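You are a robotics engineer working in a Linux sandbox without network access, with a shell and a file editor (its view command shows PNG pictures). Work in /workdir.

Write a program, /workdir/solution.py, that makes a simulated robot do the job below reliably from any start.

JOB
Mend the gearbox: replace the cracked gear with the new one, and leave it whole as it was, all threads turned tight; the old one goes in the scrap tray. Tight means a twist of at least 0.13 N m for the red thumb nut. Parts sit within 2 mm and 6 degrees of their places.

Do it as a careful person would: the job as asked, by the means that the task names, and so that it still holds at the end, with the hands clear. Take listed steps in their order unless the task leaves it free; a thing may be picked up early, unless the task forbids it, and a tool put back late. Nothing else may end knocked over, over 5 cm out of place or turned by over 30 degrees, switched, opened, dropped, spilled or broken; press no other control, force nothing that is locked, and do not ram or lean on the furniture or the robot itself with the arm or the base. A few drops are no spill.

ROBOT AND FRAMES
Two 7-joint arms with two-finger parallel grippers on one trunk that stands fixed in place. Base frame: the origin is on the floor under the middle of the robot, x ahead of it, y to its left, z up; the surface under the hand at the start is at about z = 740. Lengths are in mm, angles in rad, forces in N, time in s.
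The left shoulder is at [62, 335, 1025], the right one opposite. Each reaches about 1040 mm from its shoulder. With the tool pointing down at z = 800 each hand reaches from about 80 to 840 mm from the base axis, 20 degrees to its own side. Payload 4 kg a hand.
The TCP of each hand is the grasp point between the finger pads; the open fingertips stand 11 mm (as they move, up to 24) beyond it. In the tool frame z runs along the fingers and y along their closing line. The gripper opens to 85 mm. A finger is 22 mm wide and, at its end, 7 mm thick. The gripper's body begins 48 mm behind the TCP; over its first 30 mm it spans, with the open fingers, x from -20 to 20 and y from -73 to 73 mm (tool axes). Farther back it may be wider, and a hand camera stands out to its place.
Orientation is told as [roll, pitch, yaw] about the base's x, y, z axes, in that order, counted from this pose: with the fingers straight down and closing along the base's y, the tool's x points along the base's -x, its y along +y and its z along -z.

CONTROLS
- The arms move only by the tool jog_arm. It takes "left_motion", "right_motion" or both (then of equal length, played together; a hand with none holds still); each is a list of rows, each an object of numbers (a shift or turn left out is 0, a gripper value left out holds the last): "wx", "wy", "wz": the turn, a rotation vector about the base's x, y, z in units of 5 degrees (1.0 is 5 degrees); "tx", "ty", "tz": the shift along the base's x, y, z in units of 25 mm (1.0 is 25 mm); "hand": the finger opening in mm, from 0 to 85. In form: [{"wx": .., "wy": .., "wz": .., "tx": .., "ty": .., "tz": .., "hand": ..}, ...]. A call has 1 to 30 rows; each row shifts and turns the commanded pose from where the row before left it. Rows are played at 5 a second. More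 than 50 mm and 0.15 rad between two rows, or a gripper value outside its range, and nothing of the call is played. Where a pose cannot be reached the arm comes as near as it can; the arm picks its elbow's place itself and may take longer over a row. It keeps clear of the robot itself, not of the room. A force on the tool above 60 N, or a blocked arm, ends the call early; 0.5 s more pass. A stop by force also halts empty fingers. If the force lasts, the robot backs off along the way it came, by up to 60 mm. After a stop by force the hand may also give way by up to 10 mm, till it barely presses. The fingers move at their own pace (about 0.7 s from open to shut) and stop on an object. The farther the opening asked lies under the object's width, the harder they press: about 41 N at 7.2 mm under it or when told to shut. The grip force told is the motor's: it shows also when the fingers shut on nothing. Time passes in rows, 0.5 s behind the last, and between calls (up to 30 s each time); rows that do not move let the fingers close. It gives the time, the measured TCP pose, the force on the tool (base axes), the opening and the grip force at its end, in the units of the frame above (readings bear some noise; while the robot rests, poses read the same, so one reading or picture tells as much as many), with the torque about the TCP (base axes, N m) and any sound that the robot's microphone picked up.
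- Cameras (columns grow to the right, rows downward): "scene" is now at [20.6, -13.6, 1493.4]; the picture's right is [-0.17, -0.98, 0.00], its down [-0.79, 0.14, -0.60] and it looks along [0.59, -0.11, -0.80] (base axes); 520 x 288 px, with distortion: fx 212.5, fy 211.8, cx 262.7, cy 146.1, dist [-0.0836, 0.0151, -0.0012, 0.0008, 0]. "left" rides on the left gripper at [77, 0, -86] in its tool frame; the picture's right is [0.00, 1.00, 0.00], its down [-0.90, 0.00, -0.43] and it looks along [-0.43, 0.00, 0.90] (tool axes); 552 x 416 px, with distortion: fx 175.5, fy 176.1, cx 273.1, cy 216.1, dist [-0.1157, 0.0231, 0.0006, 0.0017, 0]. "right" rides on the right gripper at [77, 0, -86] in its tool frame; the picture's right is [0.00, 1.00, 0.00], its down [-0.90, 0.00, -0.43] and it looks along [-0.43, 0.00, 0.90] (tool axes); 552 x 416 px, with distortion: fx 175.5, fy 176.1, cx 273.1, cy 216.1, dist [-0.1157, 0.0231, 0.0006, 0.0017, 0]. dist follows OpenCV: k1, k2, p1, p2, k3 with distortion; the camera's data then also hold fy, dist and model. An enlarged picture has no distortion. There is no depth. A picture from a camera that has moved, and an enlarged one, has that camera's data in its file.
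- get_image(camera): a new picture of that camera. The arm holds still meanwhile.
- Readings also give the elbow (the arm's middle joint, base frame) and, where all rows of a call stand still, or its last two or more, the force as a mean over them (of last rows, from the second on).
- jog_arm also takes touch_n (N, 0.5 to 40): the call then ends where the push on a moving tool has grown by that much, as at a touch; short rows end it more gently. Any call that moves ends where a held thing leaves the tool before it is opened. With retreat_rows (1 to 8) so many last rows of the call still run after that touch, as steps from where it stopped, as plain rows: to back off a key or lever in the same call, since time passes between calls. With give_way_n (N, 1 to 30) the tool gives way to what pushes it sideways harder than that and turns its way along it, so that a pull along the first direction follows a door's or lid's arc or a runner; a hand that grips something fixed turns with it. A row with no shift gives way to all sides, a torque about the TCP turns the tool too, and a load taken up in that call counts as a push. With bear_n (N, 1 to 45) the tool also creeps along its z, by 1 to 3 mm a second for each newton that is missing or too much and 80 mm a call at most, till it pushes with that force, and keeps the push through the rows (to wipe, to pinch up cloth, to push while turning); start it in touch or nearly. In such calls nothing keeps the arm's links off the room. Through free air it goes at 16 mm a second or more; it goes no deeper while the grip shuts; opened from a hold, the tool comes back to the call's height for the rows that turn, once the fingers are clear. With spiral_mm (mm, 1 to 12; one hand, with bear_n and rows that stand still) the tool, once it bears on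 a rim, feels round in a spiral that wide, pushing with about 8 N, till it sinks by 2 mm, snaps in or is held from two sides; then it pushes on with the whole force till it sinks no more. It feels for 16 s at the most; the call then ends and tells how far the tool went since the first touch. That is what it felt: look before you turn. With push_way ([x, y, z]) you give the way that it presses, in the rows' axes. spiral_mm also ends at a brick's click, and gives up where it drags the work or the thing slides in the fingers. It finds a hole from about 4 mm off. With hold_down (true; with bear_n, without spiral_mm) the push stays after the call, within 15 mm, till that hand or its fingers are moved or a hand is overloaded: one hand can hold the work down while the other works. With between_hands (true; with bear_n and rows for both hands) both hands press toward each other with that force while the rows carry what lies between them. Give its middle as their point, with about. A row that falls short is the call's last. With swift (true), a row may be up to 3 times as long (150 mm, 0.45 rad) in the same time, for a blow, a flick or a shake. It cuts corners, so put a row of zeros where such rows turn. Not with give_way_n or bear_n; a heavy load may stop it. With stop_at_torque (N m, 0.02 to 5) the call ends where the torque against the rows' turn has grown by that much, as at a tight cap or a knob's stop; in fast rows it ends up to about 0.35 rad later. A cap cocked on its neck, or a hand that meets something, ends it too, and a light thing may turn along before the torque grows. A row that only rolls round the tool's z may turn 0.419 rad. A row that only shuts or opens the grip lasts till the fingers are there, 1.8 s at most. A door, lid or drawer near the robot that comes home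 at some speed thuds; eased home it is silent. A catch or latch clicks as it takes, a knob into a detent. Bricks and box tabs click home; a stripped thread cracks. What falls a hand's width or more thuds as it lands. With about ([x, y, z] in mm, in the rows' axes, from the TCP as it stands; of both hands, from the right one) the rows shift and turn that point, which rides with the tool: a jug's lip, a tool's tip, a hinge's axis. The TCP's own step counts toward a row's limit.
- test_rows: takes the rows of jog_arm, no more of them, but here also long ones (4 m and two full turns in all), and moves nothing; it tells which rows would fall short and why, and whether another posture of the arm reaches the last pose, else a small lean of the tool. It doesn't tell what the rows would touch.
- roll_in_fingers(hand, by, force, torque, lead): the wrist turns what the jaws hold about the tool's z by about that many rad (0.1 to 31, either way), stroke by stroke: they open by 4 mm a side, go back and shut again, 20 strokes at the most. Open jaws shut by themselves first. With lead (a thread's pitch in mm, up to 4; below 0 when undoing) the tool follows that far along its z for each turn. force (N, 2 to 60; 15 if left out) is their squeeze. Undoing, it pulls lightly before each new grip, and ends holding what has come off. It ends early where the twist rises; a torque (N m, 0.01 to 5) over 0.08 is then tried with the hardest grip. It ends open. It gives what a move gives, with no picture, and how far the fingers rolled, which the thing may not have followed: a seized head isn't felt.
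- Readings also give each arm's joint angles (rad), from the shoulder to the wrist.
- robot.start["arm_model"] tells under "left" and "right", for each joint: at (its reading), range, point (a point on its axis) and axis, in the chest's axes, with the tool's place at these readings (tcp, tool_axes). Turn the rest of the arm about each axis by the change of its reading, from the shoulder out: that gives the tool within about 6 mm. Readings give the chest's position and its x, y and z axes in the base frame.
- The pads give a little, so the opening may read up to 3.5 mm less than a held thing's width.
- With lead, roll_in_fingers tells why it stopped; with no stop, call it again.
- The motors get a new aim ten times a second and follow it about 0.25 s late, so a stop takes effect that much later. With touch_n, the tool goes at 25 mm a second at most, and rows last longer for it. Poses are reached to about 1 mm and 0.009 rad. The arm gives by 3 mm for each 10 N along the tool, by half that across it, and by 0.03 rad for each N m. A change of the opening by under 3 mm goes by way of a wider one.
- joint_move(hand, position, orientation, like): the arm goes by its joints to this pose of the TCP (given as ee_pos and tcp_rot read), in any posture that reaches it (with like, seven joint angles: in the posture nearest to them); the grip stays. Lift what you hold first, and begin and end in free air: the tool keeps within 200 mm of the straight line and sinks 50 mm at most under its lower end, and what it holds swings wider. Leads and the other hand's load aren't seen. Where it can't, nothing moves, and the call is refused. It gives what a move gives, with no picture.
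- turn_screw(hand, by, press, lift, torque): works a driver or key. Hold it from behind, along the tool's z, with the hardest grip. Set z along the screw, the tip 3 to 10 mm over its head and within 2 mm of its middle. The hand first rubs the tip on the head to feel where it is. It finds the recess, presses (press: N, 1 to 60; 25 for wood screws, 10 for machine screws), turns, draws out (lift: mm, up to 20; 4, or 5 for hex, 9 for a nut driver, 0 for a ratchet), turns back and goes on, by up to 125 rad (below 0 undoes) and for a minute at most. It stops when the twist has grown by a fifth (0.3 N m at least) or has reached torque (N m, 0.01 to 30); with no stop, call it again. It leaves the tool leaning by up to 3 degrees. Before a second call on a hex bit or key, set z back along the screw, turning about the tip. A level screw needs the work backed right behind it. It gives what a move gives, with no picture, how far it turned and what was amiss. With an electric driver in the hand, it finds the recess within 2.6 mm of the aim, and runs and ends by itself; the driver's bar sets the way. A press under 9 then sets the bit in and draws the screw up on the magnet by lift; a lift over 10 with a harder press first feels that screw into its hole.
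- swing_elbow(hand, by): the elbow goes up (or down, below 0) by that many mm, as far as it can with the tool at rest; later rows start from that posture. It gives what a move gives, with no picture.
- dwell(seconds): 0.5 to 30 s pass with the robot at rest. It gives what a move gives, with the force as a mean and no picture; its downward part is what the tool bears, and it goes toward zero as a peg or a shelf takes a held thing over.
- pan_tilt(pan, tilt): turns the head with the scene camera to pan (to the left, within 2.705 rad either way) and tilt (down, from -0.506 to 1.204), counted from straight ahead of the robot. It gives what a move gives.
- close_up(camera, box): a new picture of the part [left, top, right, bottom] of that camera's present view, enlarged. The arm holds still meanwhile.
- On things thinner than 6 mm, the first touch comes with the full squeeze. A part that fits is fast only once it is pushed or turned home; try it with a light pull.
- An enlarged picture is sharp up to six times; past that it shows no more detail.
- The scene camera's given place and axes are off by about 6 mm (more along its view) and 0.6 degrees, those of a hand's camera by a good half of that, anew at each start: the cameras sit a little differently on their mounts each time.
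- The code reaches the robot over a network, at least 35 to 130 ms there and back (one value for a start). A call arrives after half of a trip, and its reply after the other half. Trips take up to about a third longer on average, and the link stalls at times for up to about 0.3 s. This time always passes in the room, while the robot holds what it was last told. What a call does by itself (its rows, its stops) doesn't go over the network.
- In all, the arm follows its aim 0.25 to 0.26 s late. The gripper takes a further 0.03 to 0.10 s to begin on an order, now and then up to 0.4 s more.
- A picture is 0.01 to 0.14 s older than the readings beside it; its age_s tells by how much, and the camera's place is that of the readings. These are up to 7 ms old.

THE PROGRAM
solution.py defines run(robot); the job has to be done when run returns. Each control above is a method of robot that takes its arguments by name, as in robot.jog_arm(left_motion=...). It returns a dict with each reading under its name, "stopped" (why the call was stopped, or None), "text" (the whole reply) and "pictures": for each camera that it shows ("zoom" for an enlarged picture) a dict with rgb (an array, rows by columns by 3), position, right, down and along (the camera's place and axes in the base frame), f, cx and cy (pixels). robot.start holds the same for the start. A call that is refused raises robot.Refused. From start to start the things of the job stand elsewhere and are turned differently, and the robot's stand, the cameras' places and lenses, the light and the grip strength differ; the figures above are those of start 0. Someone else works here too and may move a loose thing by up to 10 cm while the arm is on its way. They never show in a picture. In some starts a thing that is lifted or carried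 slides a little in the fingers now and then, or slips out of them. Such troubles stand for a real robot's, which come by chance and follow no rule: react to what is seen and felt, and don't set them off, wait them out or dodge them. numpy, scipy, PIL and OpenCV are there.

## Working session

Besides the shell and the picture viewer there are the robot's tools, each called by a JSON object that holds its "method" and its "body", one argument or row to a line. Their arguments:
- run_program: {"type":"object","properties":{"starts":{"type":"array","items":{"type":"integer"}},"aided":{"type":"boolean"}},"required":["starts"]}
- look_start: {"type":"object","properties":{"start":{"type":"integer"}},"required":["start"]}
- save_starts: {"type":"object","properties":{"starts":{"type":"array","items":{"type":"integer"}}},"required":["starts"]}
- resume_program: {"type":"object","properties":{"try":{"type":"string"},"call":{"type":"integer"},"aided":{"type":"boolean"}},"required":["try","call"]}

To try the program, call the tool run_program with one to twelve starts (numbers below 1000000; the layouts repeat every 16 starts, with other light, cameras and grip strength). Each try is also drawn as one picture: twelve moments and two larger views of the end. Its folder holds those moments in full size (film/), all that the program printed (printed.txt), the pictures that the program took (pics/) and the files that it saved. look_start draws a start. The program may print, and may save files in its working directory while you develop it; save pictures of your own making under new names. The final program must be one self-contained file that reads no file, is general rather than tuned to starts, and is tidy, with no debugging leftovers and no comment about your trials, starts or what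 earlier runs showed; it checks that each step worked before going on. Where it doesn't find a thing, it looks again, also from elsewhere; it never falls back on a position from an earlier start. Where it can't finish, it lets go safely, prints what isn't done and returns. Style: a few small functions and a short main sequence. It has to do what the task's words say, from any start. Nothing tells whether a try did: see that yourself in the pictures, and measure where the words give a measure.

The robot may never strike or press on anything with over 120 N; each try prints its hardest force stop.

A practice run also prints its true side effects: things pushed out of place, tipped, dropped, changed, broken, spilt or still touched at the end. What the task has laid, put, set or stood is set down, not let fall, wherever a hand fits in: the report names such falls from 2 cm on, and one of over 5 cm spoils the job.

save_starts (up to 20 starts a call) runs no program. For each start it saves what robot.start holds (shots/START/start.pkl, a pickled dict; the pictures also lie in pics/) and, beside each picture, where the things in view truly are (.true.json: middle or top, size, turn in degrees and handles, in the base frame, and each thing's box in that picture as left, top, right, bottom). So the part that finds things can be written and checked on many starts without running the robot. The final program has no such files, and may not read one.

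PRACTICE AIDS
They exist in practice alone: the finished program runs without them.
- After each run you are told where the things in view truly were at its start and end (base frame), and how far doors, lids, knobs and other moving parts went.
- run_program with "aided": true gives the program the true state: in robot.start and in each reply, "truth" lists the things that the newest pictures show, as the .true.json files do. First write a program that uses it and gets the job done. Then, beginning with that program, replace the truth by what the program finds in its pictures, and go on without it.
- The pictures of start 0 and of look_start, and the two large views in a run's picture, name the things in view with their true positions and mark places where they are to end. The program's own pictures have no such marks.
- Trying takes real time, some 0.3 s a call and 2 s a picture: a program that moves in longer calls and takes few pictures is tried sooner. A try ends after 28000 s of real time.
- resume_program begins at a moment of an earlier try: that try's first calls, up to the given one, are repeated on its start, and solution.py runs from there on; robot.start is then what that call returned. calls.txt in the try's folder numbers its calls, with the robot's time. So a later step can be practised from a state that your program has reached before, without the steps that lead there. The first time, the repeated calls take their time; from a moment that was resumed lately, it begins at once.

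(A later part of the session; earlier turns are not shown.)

{"method": "run_program", "body": {
  "starts": [84,85,86,87,88,89,90,91,92,93,94,95]
}}

```text
start 84: the program ran to its end; ended at 1045 s after 489 calls; force stops 0; side effects: none; picture: runs/046_start84/film.png
truly, at the start (base frame, mm): white gear middle [484.0, -76.0, 799.0], turned -90.0 degrees; new gear middle [286.0, -353.0, 749.0], turned -80.0 degrees; green gear middle [484.0, -152.0, 808.0], turned -90.0 degrees; bridge bar middle [484.0, -110.0, 826.0], turned -90.0 degrees; red thumb nut middle [484.0, -8.0, 836.0], turned -90.0 degrees; red thumb nut middle [484.0, -212.0, 836.0], turned -90.0 degrees; cracked gear middle [484.0, -114.0, 794.0], turned -90.0 degrees; scrap tray top [359.0, -188.0, 744.0], turned -53.0 degrees; motor pinion middle [484.0, -38.0, 781.0], turned to 0.0 degrees (shut 0.0, open 360.0); gearbox leaflet middle [665.0, -182.0, 873.0], turned -88.0 degrees; scrap tray middle [359.0, -188.0, 754.0], turned -53.0 degrees; black plug middle [450.0, 317.0, 745.0], turned -90.0 degrees; black lead middle [341.0, 362.0, 743.0]; motor stand middle [599.0, 397.0, 806.0], turned -90.0 degrees
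truly, at the end (base frame, mm): white gear middle [484.0, -76.0, 799.0], turned -87.0 degrees; new gear middle [484.0, -114.0, 794.0], turned -36.0 degrees; green gear middle [484.0, -153.0, 808.0], turned -87.0 degrees; bridge bar middle [484.0, -110.0, 826.0], turned -90.0 degrees; red thumb nut middle [484.0, -8.0, 836.0], turned 37.0 degrees; red thumb nut middle [484.0, -212.0, 836.0], turned -49.0 degrees; cracked gear middle [359.0, -187.0, 753.0], turned -90.0 degrees; scrap tray top [359.0, -188.0, 744.0], turned -53.0 degrees; motor pinion middle [484.0, -38.0, 781.0], turned to -2.6 degrees (shut 0.0, open 360.0); scrap tray middle [359.0, -188.0, 754.0], turned -53.0 degrees; gearbox leaflet middle [665.0, -182.0, 873.0], turned -88.0 degrees; black plug middle [450.0, 407.0, 745.0], turned -90.0 degrees; black lead middle [341.0, 362.0, 743.0]; blue plug middle [450.0, 477.0, 745.0], turned -90.0 degrees; blue lead middle [342.0, 522.0, 743.0]; black plug middle [450.0, 317.0, 745.0], turned -90.0 degrees
truly, parts that move: motor pinion turns from 0 (shut) to 360 (open) degrees: 0 at the start, -2.6 to 0 on the way, -2.6 at the end
the new gear needs a fresh grip
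the thumb nut slipped out of the fingers
the fingers missed the thumb nut
The gearbox is mended and the cracked gear lies in the scrap tray.

start 85: the program ran to its end; ended at 954 s after 431 calls; force stops 0; side effects: none; picture: runs/046_start85/film.png
truly, at the start (base frame, mm): white gear middle [584.0, -26.0, 799.0], turned -90.0 degrees; new gear middle [460.0, -314.0, 749.0], turned 75.0 degrees; green gear middle [584.0, -102.0, 808.0], turned -90.0 degrees; bridge bar middle [584.0, -60.0, 826.0], turned -90.0 degrees; red thumb nut middle [584.0, 42.0, 836.0], turned -90.0 degrees; red thumb nut middle [584.0, -162.0, 836.0], turned -90.0 degrees; cracked gear middle [584.0, -64.0, 794.0], turned -90.0 degrees; scrap tray top [584.0, -267.0, 744.0], turned -165.0 degrees; motor pinion middle [584.0, 12.0, 781.0], turned to 0.0 degrees (shut 0.0, open 360.0); scrap tray middle [584.0, -267.0, 754.0], turned -165.0 degrees; black plug middle [550.0, 367.0, 745.0], turned -90.0 degrees; black lead middle [441.0, 412.0, 743.0]
truly, at the end (base frame, mm): white gear middle [584.0, -26.0, 799.0], turned -93.0 degrees; new gear middle [584.0, -64.0, 794.0], turned 80.0 degrees; green gear middle [584.0, -102.0, 808.0], turned -84.0 degrees; bridge bar middle [584.0, -60.0, 826.0], turned -90.0 degrees; red thumb nut middle [584.0, 42.0, 836.0], turned -46.0 degrees; red thumb nut middle [584.0, -162.0, 836.0], turned -52.0 degrees; cracked gear middle [583.0, -267.0, 753.0], turned -90.0 degrees; scrap tray top [584.0, -267.0, 744.0], turned -165.0 degrees; motor pinion middle [584.0, 12.0, 781.0], turned to 2.7 degrees (shut 0.0, open 360.0); black lead middle [441.0, 412.0, 743.0]; scrap tray middle [584.0, -267.0, 754.0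], turned -165.0 degrees; black plug middle [550.0, 457.0, 745.0], turned -90.0 degrees; blue lead middle [442.0, 572.0, 743.0]; black plug middle [550.0, 367.0, 745.0], turned -90.0 degrees; blue plug middle [550.0, 527.0, 745.0], turned -90.0 degrees
truly, parts that move: motor pinion turns from 0 (shut) to 360 (open) degrees: 0 at the start, 0 to 2.7 on the way, 2.7 at the end
The gearbox is mended and the cracked gear lies in the scrap tray.

start 86: the program ran to its end; ended at 1060 s after 479 calls; force stops 0; side effects: none; picture: runs/046_start86/film.png
truly, at the start (base frame, mm): white gear middle [534.0, -26.0, 799.0], turned -90.0 degrees; new gear middle [506.0, -279.0, 749.0], turned 77.0 degrees; green gear middle [534.0, -102.0, 808.0], turned -90.0 degrees; bridge bar middle [534.0, -60.0, 826.0], turned -90.0 degrees; red thumb nut middle [534.0, 42.0, 836.0], turned -90.0 degrees; red thumb nut middle [534.0, -162.0, 836.0], turned -90.0 degrees; cracked gear middle [534.0, -64.0, 794.0], turned -90.0 degrees; scrap tray top [385.0, -234.0, 744.0], turned -7.0 degrees; scrap tray middle [385.0, -234.0, 754.0], turned -7.0 degrees; motor pinion middle [534.0, 12.0, 781.0], turned to 0.0 degrees (shut 0.0, open 360.0)
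truly, at the end (base frame, mm): white gear middle [534.0, -26.0, 799.0], turned -90.0 degrees; new gear middle [534.0, -64.0, 794.0], turned 76.0 degrees; green gear middle [534.0, -102.0, 808.0], turned -84.0 degrees; bridge bar middle [533.0, -60.0, 826.0], turned -90.0 degrees; red thumb nut middle [534.0, 42.0, 836.0], turned 40.0 degrees; red thumb nut middle [534.0, -162.0, 836.0], turned -54.0 degrees; cracked gear middle [384.0, -233.0, 753.0], turned -89.0 degrees; scrap tray top [385.0, -234.0, 744.0], turned -7.0 degrees; motor pinion middle [534.0, 12.0, 781.0], turned to 0.0 degrees (shut 0.0, open 360.0); scrap tray middle [385.0, -234.0, 754.0], turned -7.0 degrees; black lead middle [391.0, 412.0, 743.0]; black plug middle [500.0, 457.0, 745.0], turned -90.0 degrees; black plug middle [500.0, 367.0, 745.0], turned -90.0 degrees; blue plug middle [500.0, 527.0, 745.0], turned -90.0 degrees; blue lead middle [392.0, 572.0, 743.0]; motor stand middle [649.0, 447.0, 806.0], turned -90.0 degrees
truly, parts that move: motor pinion turns from 0 (shut) to 360 (open) degrees: 0 at the start, 0 to 0 on the way, 0 at the end
the thumb nut slipped out of the fingers
the fingers missed the thumb nut
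The gearbox is mended and the cracked gear lies in the scrap tray.

start 87: the program ran to its end; ended at 964 s after 444 calls; force stops 0; side effects: none; picture: runs/046_start87/film.png
truly, at the start (base frame, mm): white gear middle [484.0, -26.0, 799.0], turned -90.0 degrees; new gear middle [442.0, -345.0, 749.0], turned -67.0 degrees; green gear middle [484.0, -102.0, 808.0], turned -90.0 degrees; bridge bar middle [484.0, -60.0, 826.0], turned -90.0 degrees; red thumb nut middle [484.0, 42.0, 836.0], turned -90.0 degrees; red thumb nut middle [484.0, -162.0, 836.0], turned -90.0 degrees; cracked gear middle [484.0, -64.0, 794.0], turned -90.0 degrees; scrap tray top [379.0, -123.0, 744.0], turned -160.0 degrees; motor pinion middle [484.0, 12.0, 781.0], turned to 0.0 degrees (shut 0.0, open 360.0); gearbox leaflet middle [702.0, 42.0, 873.0], turned -91.0 degrees; black plug middle [450.0, 367.0, 745.0], turned -90.0 degrees; scrap tray middle [379.0, -123.0, 754.0], turned -160.0 degrees; black lead middle [341.0, 412.0, 743.0]; motor stand middle [599.0, 447.0, 806.0], turned -90.0 degrees; black plug middle [450.0, 457.0, 745.0], turned -90.0 degrees
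truly, at the end (base frame, mm): white gear middle [484.0, -26.0, 800.0], turned -96.0 degrees; new gear middle [484.0, -64.0, 794.0], turned -71.0 degrees; green gear middle [484.0, -102.0, 808.0], turned -73.0 degrees; bridge bar middle [484.0, -59.0, 826.0], turned -90.0 degrees; red thumb nut middle [484.0, 42.0, 836.0], turned -54.0 degrees; red thumb nut middle [484.0, -162.0, 836.0], turned -55.0 degrees; cracked gear middle [380.0, -122.0, 753.0], turned -90.0 degrees; scrap tray top [379.0, -123.0, 744.0], turned -160.0 degrees; motor pinion middle [484.0, 12.0, 781.0], turned to 9.9 degrees (shut 0.0, open 360.0); scrap tray middle [379.0, -123.0, 754.0], turned -160.0 degrees; gearbox leaflet middle [702.0, 42.0, 873.0], turned -91.0 degrees; black lead middle [341.0, 412.0, 743.0]; black plug middle [450.0, 457.0, 745.0], turned -90.0 degrees; black plug middle [450.0, 367.0, 745.0], turned -90.0 degrees; blue plug middle [450.0, 527.0, 745.0], turned -90.0 degrees; motor stand middle [599.0, 447.0, 806.0], turned -90.0 degrees
truly, parts that move: motor pinion turns from 0 (shut) to 360 (open) degrees: 0 at the start, 0 to 9.9 on the way, 9.9 at the end
the fingers missed the sleeve
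The gearbox is mended and the cracked gear lies in the scrap tray.

start 88: the program ran to its end; ended at 1021 s after 461 calls; force stops 0; side effects: none; picture: runs/046_start88/film.png
truly, at the start (base frame, mm): white gear middle [434.0, -76.0, 799.0], turned -90.0 degrees; new gear middle [370.0, -380.0, 749.0], turned -151.0 degrees; green gear middle [434.0, -152.0, 808.0], turned -90.0 degrees; bridge bar middle [434.0, -110.0, 826.0], turned -90.0 degrees; red thumb nut middle [434.0, -8.0, 836.0], turned -90.0 degrees; red thumb nut middle [434.0, -212.0, 836.0], turned -90.0 degrees; cracked gear middle [434.0, -114.0, 794.0], turned -90.0 degrees; scrap tray top [291.0, -192.0, 744.0], turned -117.0 degrees; motor pinion middle [434.0, -38.0, 781.0], turned to 0.0 degrees (shut 0.0, open 360.0); gearbox leaflet middle [725.0, -153.0, 873.0], turned -95.0 degrees; scrap tray middle [291.0, -192.0, 754.0], turned -117.0 degrees
truly, at the end (base frame, mm): white gear middle [434.0, -76.0, 799.0], turned -89.0 degrees; new gear middle [434.0, -114.0, 794.0], turned -146.0 degrees; green gear middle [434.0, -153.0, 808.0], turned -89.0 degrees; bridge bar middle [435.0, -110.0, 826.0], turned -90.0 degrees; red thumb nut middle [434.0, -8.0, 836.0], turned 43.0 degrees; red thumb nut middle [434.0, -212.0, 836.0], turned -47.0 degrees; cracked gear middle [291.0, -191.0, 753.0], turned -89.0 degrees; scrap tray top [291.0, -192.0, 744.0], turned -117.0 degrees; motor pinion middle [434.0, -38.0, 781.0], turned to 0.0 degrees (shut 0.0, open 360.0); scrap tray middle [291.0, -192.0, 754.0], turned -117.0 degrees; black plug middle [400.0, 407.0, 745.0], turned -90.0 degrees; motor stand middle [549.0, 397.0, 806.0], turned -90.0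 degrees; blue plug middle [400.0, 477.0, 745.0], turned -90.0 degrees; gearbox leaflet middle [725.0, -153.0, 873.0], turned -95.0 degrees; black plug middle [400.0, 317.0, 745.0], turned -90.0 degrees; black lead middle [291.0, 362.0, 743.0]
truly, parts that move: motor pinion turns from 0 (shut) to 360 (open) degrees: 0 at the start, 0 to 0 on the way, 0 at the end
the thumb nut slipped out of the fingers
the fingers missed the thumb nut
The gearbox is mended and the cracked gear lies in the scrap tray.

start 89: the program ran to its end; ended at 1181 s after 547 calls; force stops 0; side effects: none; picture: runs/046_start89/film.png
truly, at the start (base frame, mm): white gear middle [484.0, -26.0, 799.0], turned -90.0 degrees; new gear middle [313.0, -275.0, 749.0], turned 164.0 degrees; green gear middle [484.0, -102.0, 808.0], turned -90.0 degrees; bridge bar middle [484.0, -60.0, 826.0], turned -90.0 degrees; red thumb nut middle [484.0, 42.0, 836.0], turned -90.0 degrees; red thumb nut middle [484.0, -162.0, 836.0], turned -90.0 degrees; cracked gear middle [484.0, -64.0, 794.0], turned -90.0 degrees; scrap tray top [483.0, -282.0, 744.0], turned -84.0 degrees; motor pinion middle [484.0, 12.0, 781.0], turned to 0.0 degrees (shut 0.0, open 360.0); scrap tray middle [483.0, -282.0, 754.0], turned -84.0 degrees; gearbox leaflet middle [707.0, -140.0, 873.0], turned -80.0 degrees
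truly, at the end (base frame, mm): white gear middle [484.0, -26.0, 799.0], turned -91.0 degrees; new gear middle [484.0, -64.0, 794.0], turned 162.0 degrees; green gear middle [484.0, -103.0, 808.0], turned -84.0 degrees; bridge bar middle [484.0, -59.0, 826.0], turned -90.0 degrees; red thumb nut middle [484.0, 42.0, 836.0], turned -55.0 degrees; red thumb nut middle [484.0, -162.0, 836.0], turned -54.0 degrees; cracked gear middle [484.0, -283.0, 753.0], turned -90.0 degrees; scrap tray top [483.0, -282.0, 744.0], turned -84.0 degrees; motor pinion middle [484.0, 12.0, 781.0], turned to 0.0 degrees (shut 0.0, open 360.0); gearbox leaflet middle [707.0, -140.0, 873.0], turned -80.0 degrees; black lead middle [341.0, 412.0, 743.0]; scrap tray middle [483.0, -282.0, 754.0], turned -84.0 degrees; black plug middle [450.0, 457.0, 745.0], turned -90.0 degrees; black plug middle [450.0, 367.0, 745.0], turned -90.0 degrees; blue plug middle [450.0, 527.0, 745.0], turned -90.0 degrees; motor stand middle [599.0, 447.0, 806.0], turned -90.0 degrees
truly, parts that move: motor pinion turns from 0 (shut) to 360 (open) degrees: 0 at the start, 0 to 0 on the way, 0 at the end
the sleeve slipped out of the fingers
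the fingers missed the sleeve
something is in the way of the green gear
the sleeve needs a fresh grip
the bar needs a fresh grip
The gearbox is mended and the cracked gear lies in the scrap tray.

start 90: the program ran to its end; ended at 975 s after 602 calls; force stops 0; side effects: none; picture: runs/046_start90/film.png
truly, at the start (base frame, mm): white gear middle [534.0, -76.0, 799.0], turned -90.0 degrees; new gear middle [507.0, -370.0, 749.0], turned -103.0 degrees; green gear middle [534.0, -153.0, 808.0], turned -90.0 degrees; bridge bar middle [534.0, -110.0, 826.0], turned -90.0 degrees; red thumb nut middle [534.0, -8.0, 836.0], turned -90.0 degrees; red thumb nut middle [534.0, -212.0, 836.0], turned -90.0 degrees; cracked gear middle [534.0, -114.0, 794.0], turned -90.0 degrees; scrap tray top [354.0, -212.0, 744.0], turned -91.0 degrees; motor pinion middle [534.0, -38.0, 781.0], turned to 0.0 degrees (shut 0.0, open 360.0); gearbox leaflet middle [783.0, -90.0, 873.0], turned -111.0 degrees; scrap tray middle [354.0, -212.0, 754.0], turned -91.0 degrees; black plug middle [500.0, 317.0, 745.0], turned -90.0 degrees
truly, at the end (base frame, mm): white gear middle [534.0, -76.0, 799.0], turned -90.0 degrees; new gear middle [534.0, -114.0, 794.0], turned -102.0 degrees; green gear middle [534.0, -152.0, 808.0], turned -86.0 degrees; brass sleeve middle [534.0, -115.0, 812.0], turned -59.0 degrees; bridge bar middle [454.0, -59.0, 752.0], turned -93.0 degrees; red thumb nut middle [412.0, 69.0, 746.0], turned -77.0 degrees; red thumb nut middle [443.0, -335.0, 746.0], turned -77.0 degrees; cracked gear middle [353.0, -212.0, 753.0], turned -90.0 degrees; scrap tray top [354.0, -212.0, 744.0], turned -91.0 degrees; motor pinion middle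 [534.0, -38.0, 781.0], turned to 0.0 degrees (shut 0.0, open 360.0); scrap tray middle [354.0, -212.0, 754.0], turned -91.0 degrees; black lead middle [392.0, 362.0, 743.0]; blue lead middle [392.0, 522.0, 743.0]; black plug middle [500.0, 407.0, 745.0], turned -90.0 degrees; blue plug middle [500.0, 477.0, 745.0], turned -90.0 degrees; black plug middle [500.0, 317.0, 745.0], turned -90.0 degrees
truly, parts that move: motor pinion turns from 0 (shut) to 360 (open) degrees: 0 at the start, 0 to 0 on the way, 0 at the end
the bar does not go down to its seat
the bar slipped out of the fingers
the fingers missed the bar
the bar is not in sight
the fingers missed the bar
the bar is not in sight
the fingers missed the bar
the bar is not in sight
the fingers missed the bar
the bar is not in sight
the fingers missed the bar
the bar is not in sight
the fingers missed the bar
Stopped: the fingers missed the bar. Not done:
  put on bar
  put on thumb nut
  put on thumb nut

start 91: the program ran to its end; ended at 954 s after 423 calls; force stops 0; side effects: none; picture: runs/046_start91/film.png
truly, at the start (base frame, mm): white gear middle [434.0, -26.0, 799.0], turned -90.0 degrees; new gear middle [273.0, -76.0, 749.0], turned -135.0 degrees; green gear middle [434.0, -102.0, 808.0], turned -90.0 degrees; bridge bar middle [434.0, -60.0, 826.0], turned -90.0 degrees; red thumb nut middle [434.0, 42.0, 836.0], turned -90.0 degrees; red thumb nut middle [434.0, -162.0, 836.0], turned -90.0 degrees; cracked gear middle [434.0, -64.0, 794.0], turned -90.0 degrees; scrap tray top [383.0, -305.0, 744.0], turned 44.0 degrees; scrap tray middle [383.0, -305.0, 754.0], turned 44.0 degrees; motor pinion middle [434.0, 12.0, 781.0], turned to 0.0 degrees (shut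 0.0, open 360.0); gearbox leaflet middle [634.0, 22.0, 873.0], turned -91.0 degrees
truly, at the end (base frame, mm): white gear middle [434.0, -26.0, 799.0], turned -87.0 degrees; new gear middle [434.0, -64.0, 794.0], turned -132.0 degrees; green gear middle [434.0, -102.0, 808.0], turned -83.0 degrees; bridge bar middle [434.0, -60.0, 826.0], turned -90.0 degrees; red thumb nut middle [434.0, 42.0, 836.0], turned -46.0 degrees; red thumb nut middle [434.0, -162.0, 836.0], turned -56.0 degrees; cracked gear middle [384.0, -305.0, 753.0], turned -89.0 degrees; scrap tray top [383.0, -305.0, 744.0], turned 44.0 degrees; motor pinion middle [434.0, 12.0, 781.0], turned to -3.3 degrees (shut 0.0, open 360.0); gearbox leaflet middle [634.0, 22.0, 873.0], turned -91.0 degrees; black plug middle [400.0, 457.0, 745.0], turned -90.0 degrees; black plug middle [400.0, 367.0, 745.0], turned -90.0 degrees; motor stand middle [549.0, 447.0, 806.0], turned -90.0 degrees; black lead middle [291.0, 412.0, 743.0]; blue plug middle [400.0, 527.0, 745.0], turned -90.0 degrees; scrap tray middle [383.0, -305.0, 754.0], turned 44.0 degrees
truly, parts that move: motor pinion turns from 0 (shut) to 360 (open) degrees: 0 at the start, -3.3 to 0 on the way, -3.3 at the end
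The gearbox is mended and the cracked gear lies in the scrap tray.

start 92: the program ran to its end; ended at 982 s after 425 calls; force stops 0; side effects: none; picture: runs/046_start92/film.png
truly, at the start (base frame, mm): white gear middle [584.0, -26.0, 799.0], turned -90.0 degrees; new gear middle [491.0, -319.0, 749.0], turned -99.0 degrees; green gear middle [584.0, -102.0, 808.0], turned -90.0 degrees; bridge bar middle [584.0, -60.0, 826.0], turned -90.0 degrees; red thumb nut middle [584.0, 42.0, 836.0], turned -90.0 degrees; red thumb nut middle [584.0, -162.0, 836.0], turned -90.0 degrees; cracked gear middle [584.0, -64.0, 794.0], turned -90.0 degrees; scrap tray top [442.0, -113.0, 744.0], turned 30.0 degrees; motor pinion middle [584.0, 12.0, 781.0], turned to 0.0 degrees (shut 0.0, open 360.0); black plug middle [550.0, 367.0, 745.0], turned -90.0 degrees; black lead middle [441.0, 412.0, 743.0]; black plug middle [550.0, 457.0, 745.0], turned -90.0 degrees; scrap tray middle [442.0, -113.0, 754.0], turned 30.0 degrees; motor stand middle [699.0, 447.0, 806.0], turned -90.0 degrees; gearbox leaflet middle [819.0, -17.0, 873.0], turned -99.0 degrees
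truly, at the end (base frame, mm): white gear middle [584.0, -26.0, 800.0], turned -99.0 degrees; new gear middle [584.0, -64.0, 794.0], turned -97.0 degrees; green gear middle [584.0, -102.0, 808.0], turned -74.0 degrees; bridge bar middle [585.0, -59.0, 826.0], turned -90.0 degrees; red thumb nut middle [584.0, 42.0, 836.0], turned -57.0 degrees; red thumb nut middle [584.0, -162.0, 836.0], turned -64.0 degrees; cracked gear middle [442.0, -115.0, 753.0], turned -89.0 degrees; scrap tray top [442.0, -113.0, 744.0], turned 30.0 degrees; scrap tray middle [442.0, -113.0, 754.0], turned 30.0 degrees; motor pinion middle [584.0, 12.0, 781.0], turned to 14.8 degrees (shut 0.0, open 360.0); black lead middle [441.0, 412.0, 743.0]; black plug middle [550.0, 457.0, 745.0], turned -90.0 degrees; blue lead middle [442.0, 572.0, 743.0]; black plug middle [550.0, 367.0, 745.0], turned -90.0 degrees; blue plug middle [550.0, 527.0, 745.0], turned -90.0 degrees
truly, parts that move: motor pinion turns from 0 (shut) to 360 (open) degrees: 0 at the start, 0 to 14.8 on the way, 14.8 at the end
The gearbox is mended and the cracked gear lies in the scrap tray.

start 93: the program ran to its end; ended at 990 s after 452 calls; force stops 0; side effects: none; picture: runs/046_start93/film.png
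truly, at the start (base frame, mm): white gear middle [484.0, -26.0, 799.0], turned -90.0 degrees; new gear middle [324.0, -199.0, 749.0], turned 99.0 degrees; green gear middle [484.0, -102.0, 808.0], turned -90.0 degrees; bridge bar middle [484.0, -60.0, 826.0], turned -90.0 degrees; red thumb nut middle [484.0, 42.0, 836.0], turned -90.0 degrees; red thumb nut middle [484.0, -162.0, 836.0], turned -90.0 degrees; cracked gear middle [484.0, -64.0, 794.0], turned -90.0 degrees; scrap tray top [509.0, -295.0, 744.0], turned -94.0 degrees; motor pinion middle [484.0, 12.0, 781.0], turned to 0.0 degrees (shut 0.0, open 360.0); scrap tray middle [509.0, -295.0, 754.0], turned -94.0 degrees; gearbox leaflet middle [745.0, -84.0, 873.0], turned -74.0 degrees; black plug middle [450.0, 367.0, 745.0], turned -90.0 degrees
truly, at the end (base frame, mm): white gear middle [484.0, -26.0, 799.0], turned -90.0 degrees; new gear middle [484.0, -64.0, 794.0], turned 106.0 degrees; green gear middle [484.0, -102.0, 808.0], turned -84.0 degrees; bridge bar middle [485.0, -60.0, 826.0], turned -90.0 degrees; red thumb nut middle [484.0, 42.0, 836.0], turned -53.0 degrees; red thumb nut middle [484.0, -162.0, 836.0], turned -63.0 degrees; cracked gear middle [510.0, -296.0, 753.0], turned -90.0 degrees; scrap tray top [509.0, -295.0, 744.0], turned -94.0 degrees; motor pinion middle [484.0, 12.0, 781.0], turned to 0.0 degrees (shut 0.0, open 360.0); black lead middle [341.0, 412.0, 743.0]; black plug middle [450.0, 457.0, 745.0], turned -90.0 degrees; black plug middle [450.0, 367.0, 745.0], turned -90.0 degrees; gearbox leaflet middle [745.0, -84.0, 873.0], turned -74.0 degrees; scrap tray middle [509.0, -295.0, 754.0], turned -94.0 degrees; blue plug middle [450.0, 527.0, 745.0],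 turned -90.0 degrees; motor stand middle [599.0, 447.0, 806.0], turned -90.0 degrees
truly, parts that move: motor pinion turns from 0 (shut) to 360 (open) degrees: 0 at the start, 0 to 0 on the way, 0 at the end
the fingers missed the thumb nut
The gearbox is mended and the cracked gear lies in the scrap tray.

start 94: the program ran to its end; ended at 966 s after 428 calls; force stops 0; side effects: none; picture: runs/046_start94/film.png
truly, at the start (base frame, mm): white gear middle [434.0, -26.0, 799.0], turned -90.0 degrees; new gear middle [313.0, -371.0, 749.0], turned -142.0 degrees; green gear middle [434.0, -103.0, 808.0], turned -90.0 degrees; bridge bar middle [434.0, -60.0, 826.0], turned -90.0 degrees; red thumb nut middle [434.0, 42.0, 836.0], turned -90.0 degrees; red thumb nut middle [434.0, -162.0, 836.0], turned -90.0 degrees; cracked gear middle [434.0, -64.0, 794.0], turned -90.0 degrees; scrap tray top [336.0, -154.0, 744.0], turned -99.0 degrees; motor pinion middle [434.0, 12.0, 781.0], turned to 0.0 degrees (shut 0.0, open 360.0); scrap tray middle [336.0, -154.0, 754.0], turned -99.0 degrees; gearbox leaflet middle [710.0, -77.0, 873.0], turned -77.0 degrees
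truly, at the end (base frame, mm): white gear middle [434.0, -26.0, 799.0], turned -87.0 degrees; new gear middle [434.0, -64.0, 794.0], turned -131.0 degrees; green gear middle [434.0, -103.0, 808.0], turned -86.0 degrees; bridge bar middle [435.0, -60.0, 826.0], turned -90.0 degrees; red thumb nut middle [434.0, 42.0, 836.0], turned -48.0 degrees; red thumb nut middle [434.0, -162.0, 836.0], turned -45.0 degrees; cracked gear middle [337.0, -153.0, 753.0], turned -90.0 degrees; scrap tray top [336.0, -154.0, 744.0], turned -99.0 degrees; motor pinion middle [434.0, 12.0, 781.0], turned to -2.6 degrees (shut 0.0, open 360.0); scrap tray middle [336.0, -154.0, 754.0], turned -99.0 degrees; gearbox leaflet middle [710.0, -77.0, 873.0], turned -77.0 degrees; black plug middle [400.0, 457.0, 745.0], turned -90.0 degrees; black plug middle [400.0, 367.0, 745.0], turned -90.0 degrees; motor stand middle [549.0, 447.0, 806.0], turned -90.0 degrees; black lead middle [292.0, 412.0, 743.0]; blue plug middle [400.0, 527.0, 745.0], turned -90.0 degrees
truly, parts that move: motor pinion turns from 0 (shut) to 360 (open) degrees: 0 at the start, -2.6 to 0 on the way, -2.6 at the end
The gearbox is mended and the cracked gear lies in the scrap tray.

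start 95: the program ran to its end; ended at 953 s after 437 calls; force stops 0; side effects: none; picture: runs/046_start95/film.png
truly, at the start (base frame, mm): white gear middle [484.0, -26.0, 799.0], turned -90.0 degrees; new gear middle [323.0, -130.0, 749.0], turned 141.0 degrees; green gear middle [484.0, -102.0, 808.0], turned -90.0 degrees; bridge bar middle [484.0, -60.0, 826.0], turned -90.0 degrees; red thumb nut middle [484.0, 42.0, 836.0], turned -90.0 degrees; red thumb nut middle [484.0, -162.0, 836.0], turned -90.0 degrees; cracked gear middle [484.0, -64.0, 794.0], turned -90.0 degrees; scrap tray top [509.0, -295.0, 744.0], turned -94.0 degrees; scrap tray middle [509.0, -295.0, 754.0], turned -94.0 degrees; motor pinion middle [484.0, 12.0, 781.0], turned to 0.0 degrees (shut 0.0, open 360.0); gearbox leaflet middle [694.0, 21.0, 873.0], turned -106.0 degrees
truly, at the end (base frame, mm): white gear middle [484.0, -26.0, 799.0], turned -100.0 degrees; new gear middle [484.0, -64.0, 794.0], turned 138.0 degrees; green gear middle [484.0, -102.0, 808.0], turned -85.0 degrees; bridge bar middle [484.0, -59.0, 826.0], turned -90.0 degrees; red thumb nut middle [484.0, 42.0, 836.0], turned -54.0 degrees; red thumb nut middle [484.0, -162.0, 836.0], turned -51.0 degrees; cracked gear middle [509.0, -295.0, 753.0], turned -89.0 degrees; scrap tray top [509.0, -295.0, 744.0], turned -94.0 degrees; motor pinion middle [484.0, 12.0, 781.0], turned to 16.2 degrees (shut 0.0, open 360.0); gearbox leaflet middle [694.0, 21.0, 873.0], turned -106.0 degrees; black lead middle [341.0, 412.0, 743.0]; black plug middle [450.0, 457.0, 745.0], turned -90.0 degrees; black plug middle [450.0, 367.0, 745.0], turned -90.0 degrees; scrap tray middle [509.0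, -295.0, 754.0], turned -94.0 degrees; blue plug middle [450.0, 527.0, 745.0], turned -90.0 degrees; motor stand middle [599.0, 447.0, 806.0], turned -90.0 degrees
truly, parts that move: motor pinion turns from 0 (shut) to 360 (open) degrees: 0 at the start, 0 to 16.2 on the way, 16.2 at the end
The gearbox is mended and the cracked gear lies in the scrap tray.
```

View /workdir/runs/046_start90/film.png

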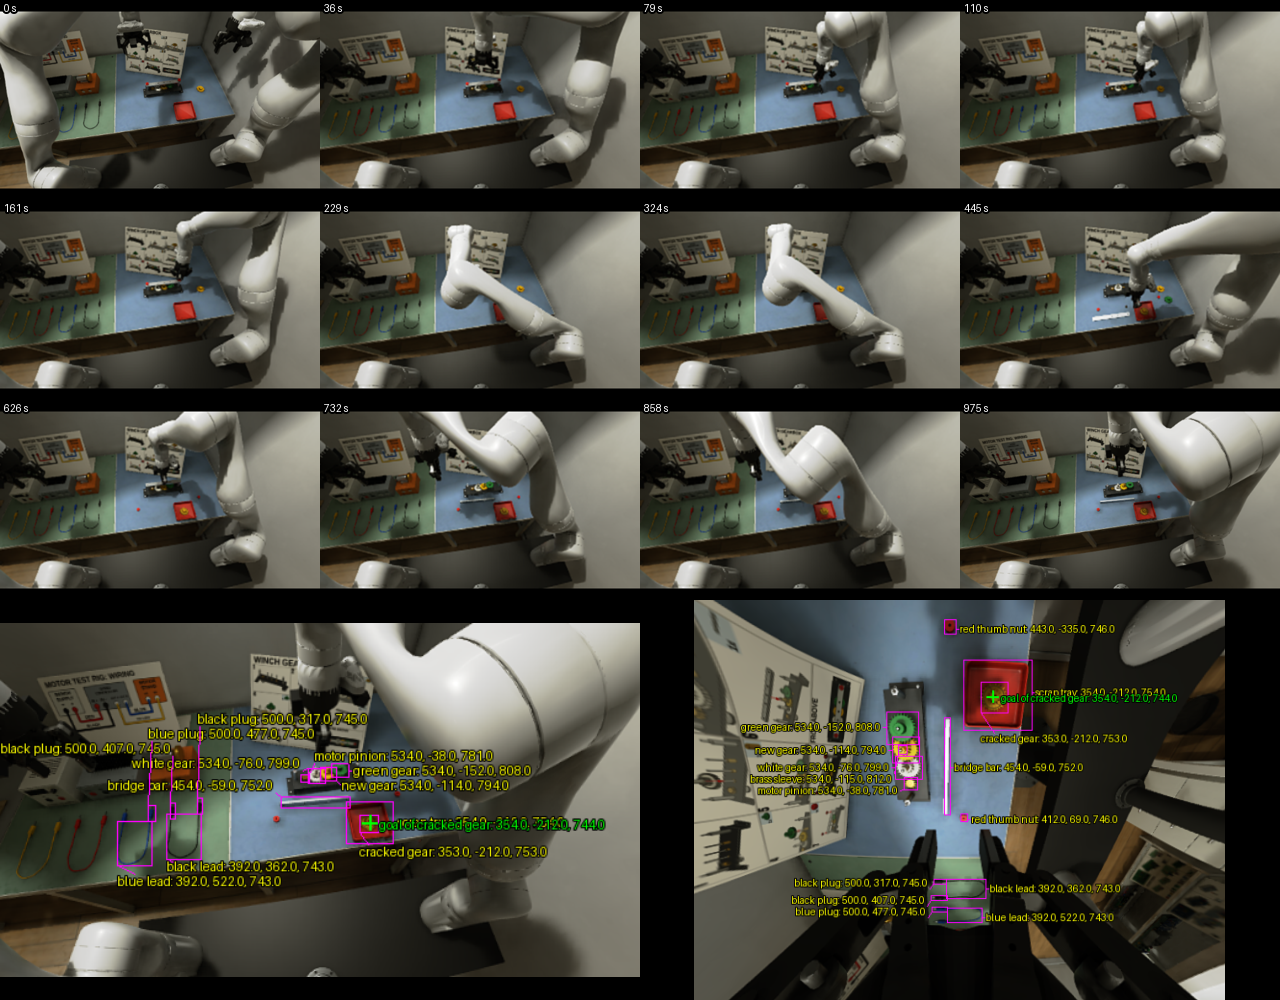

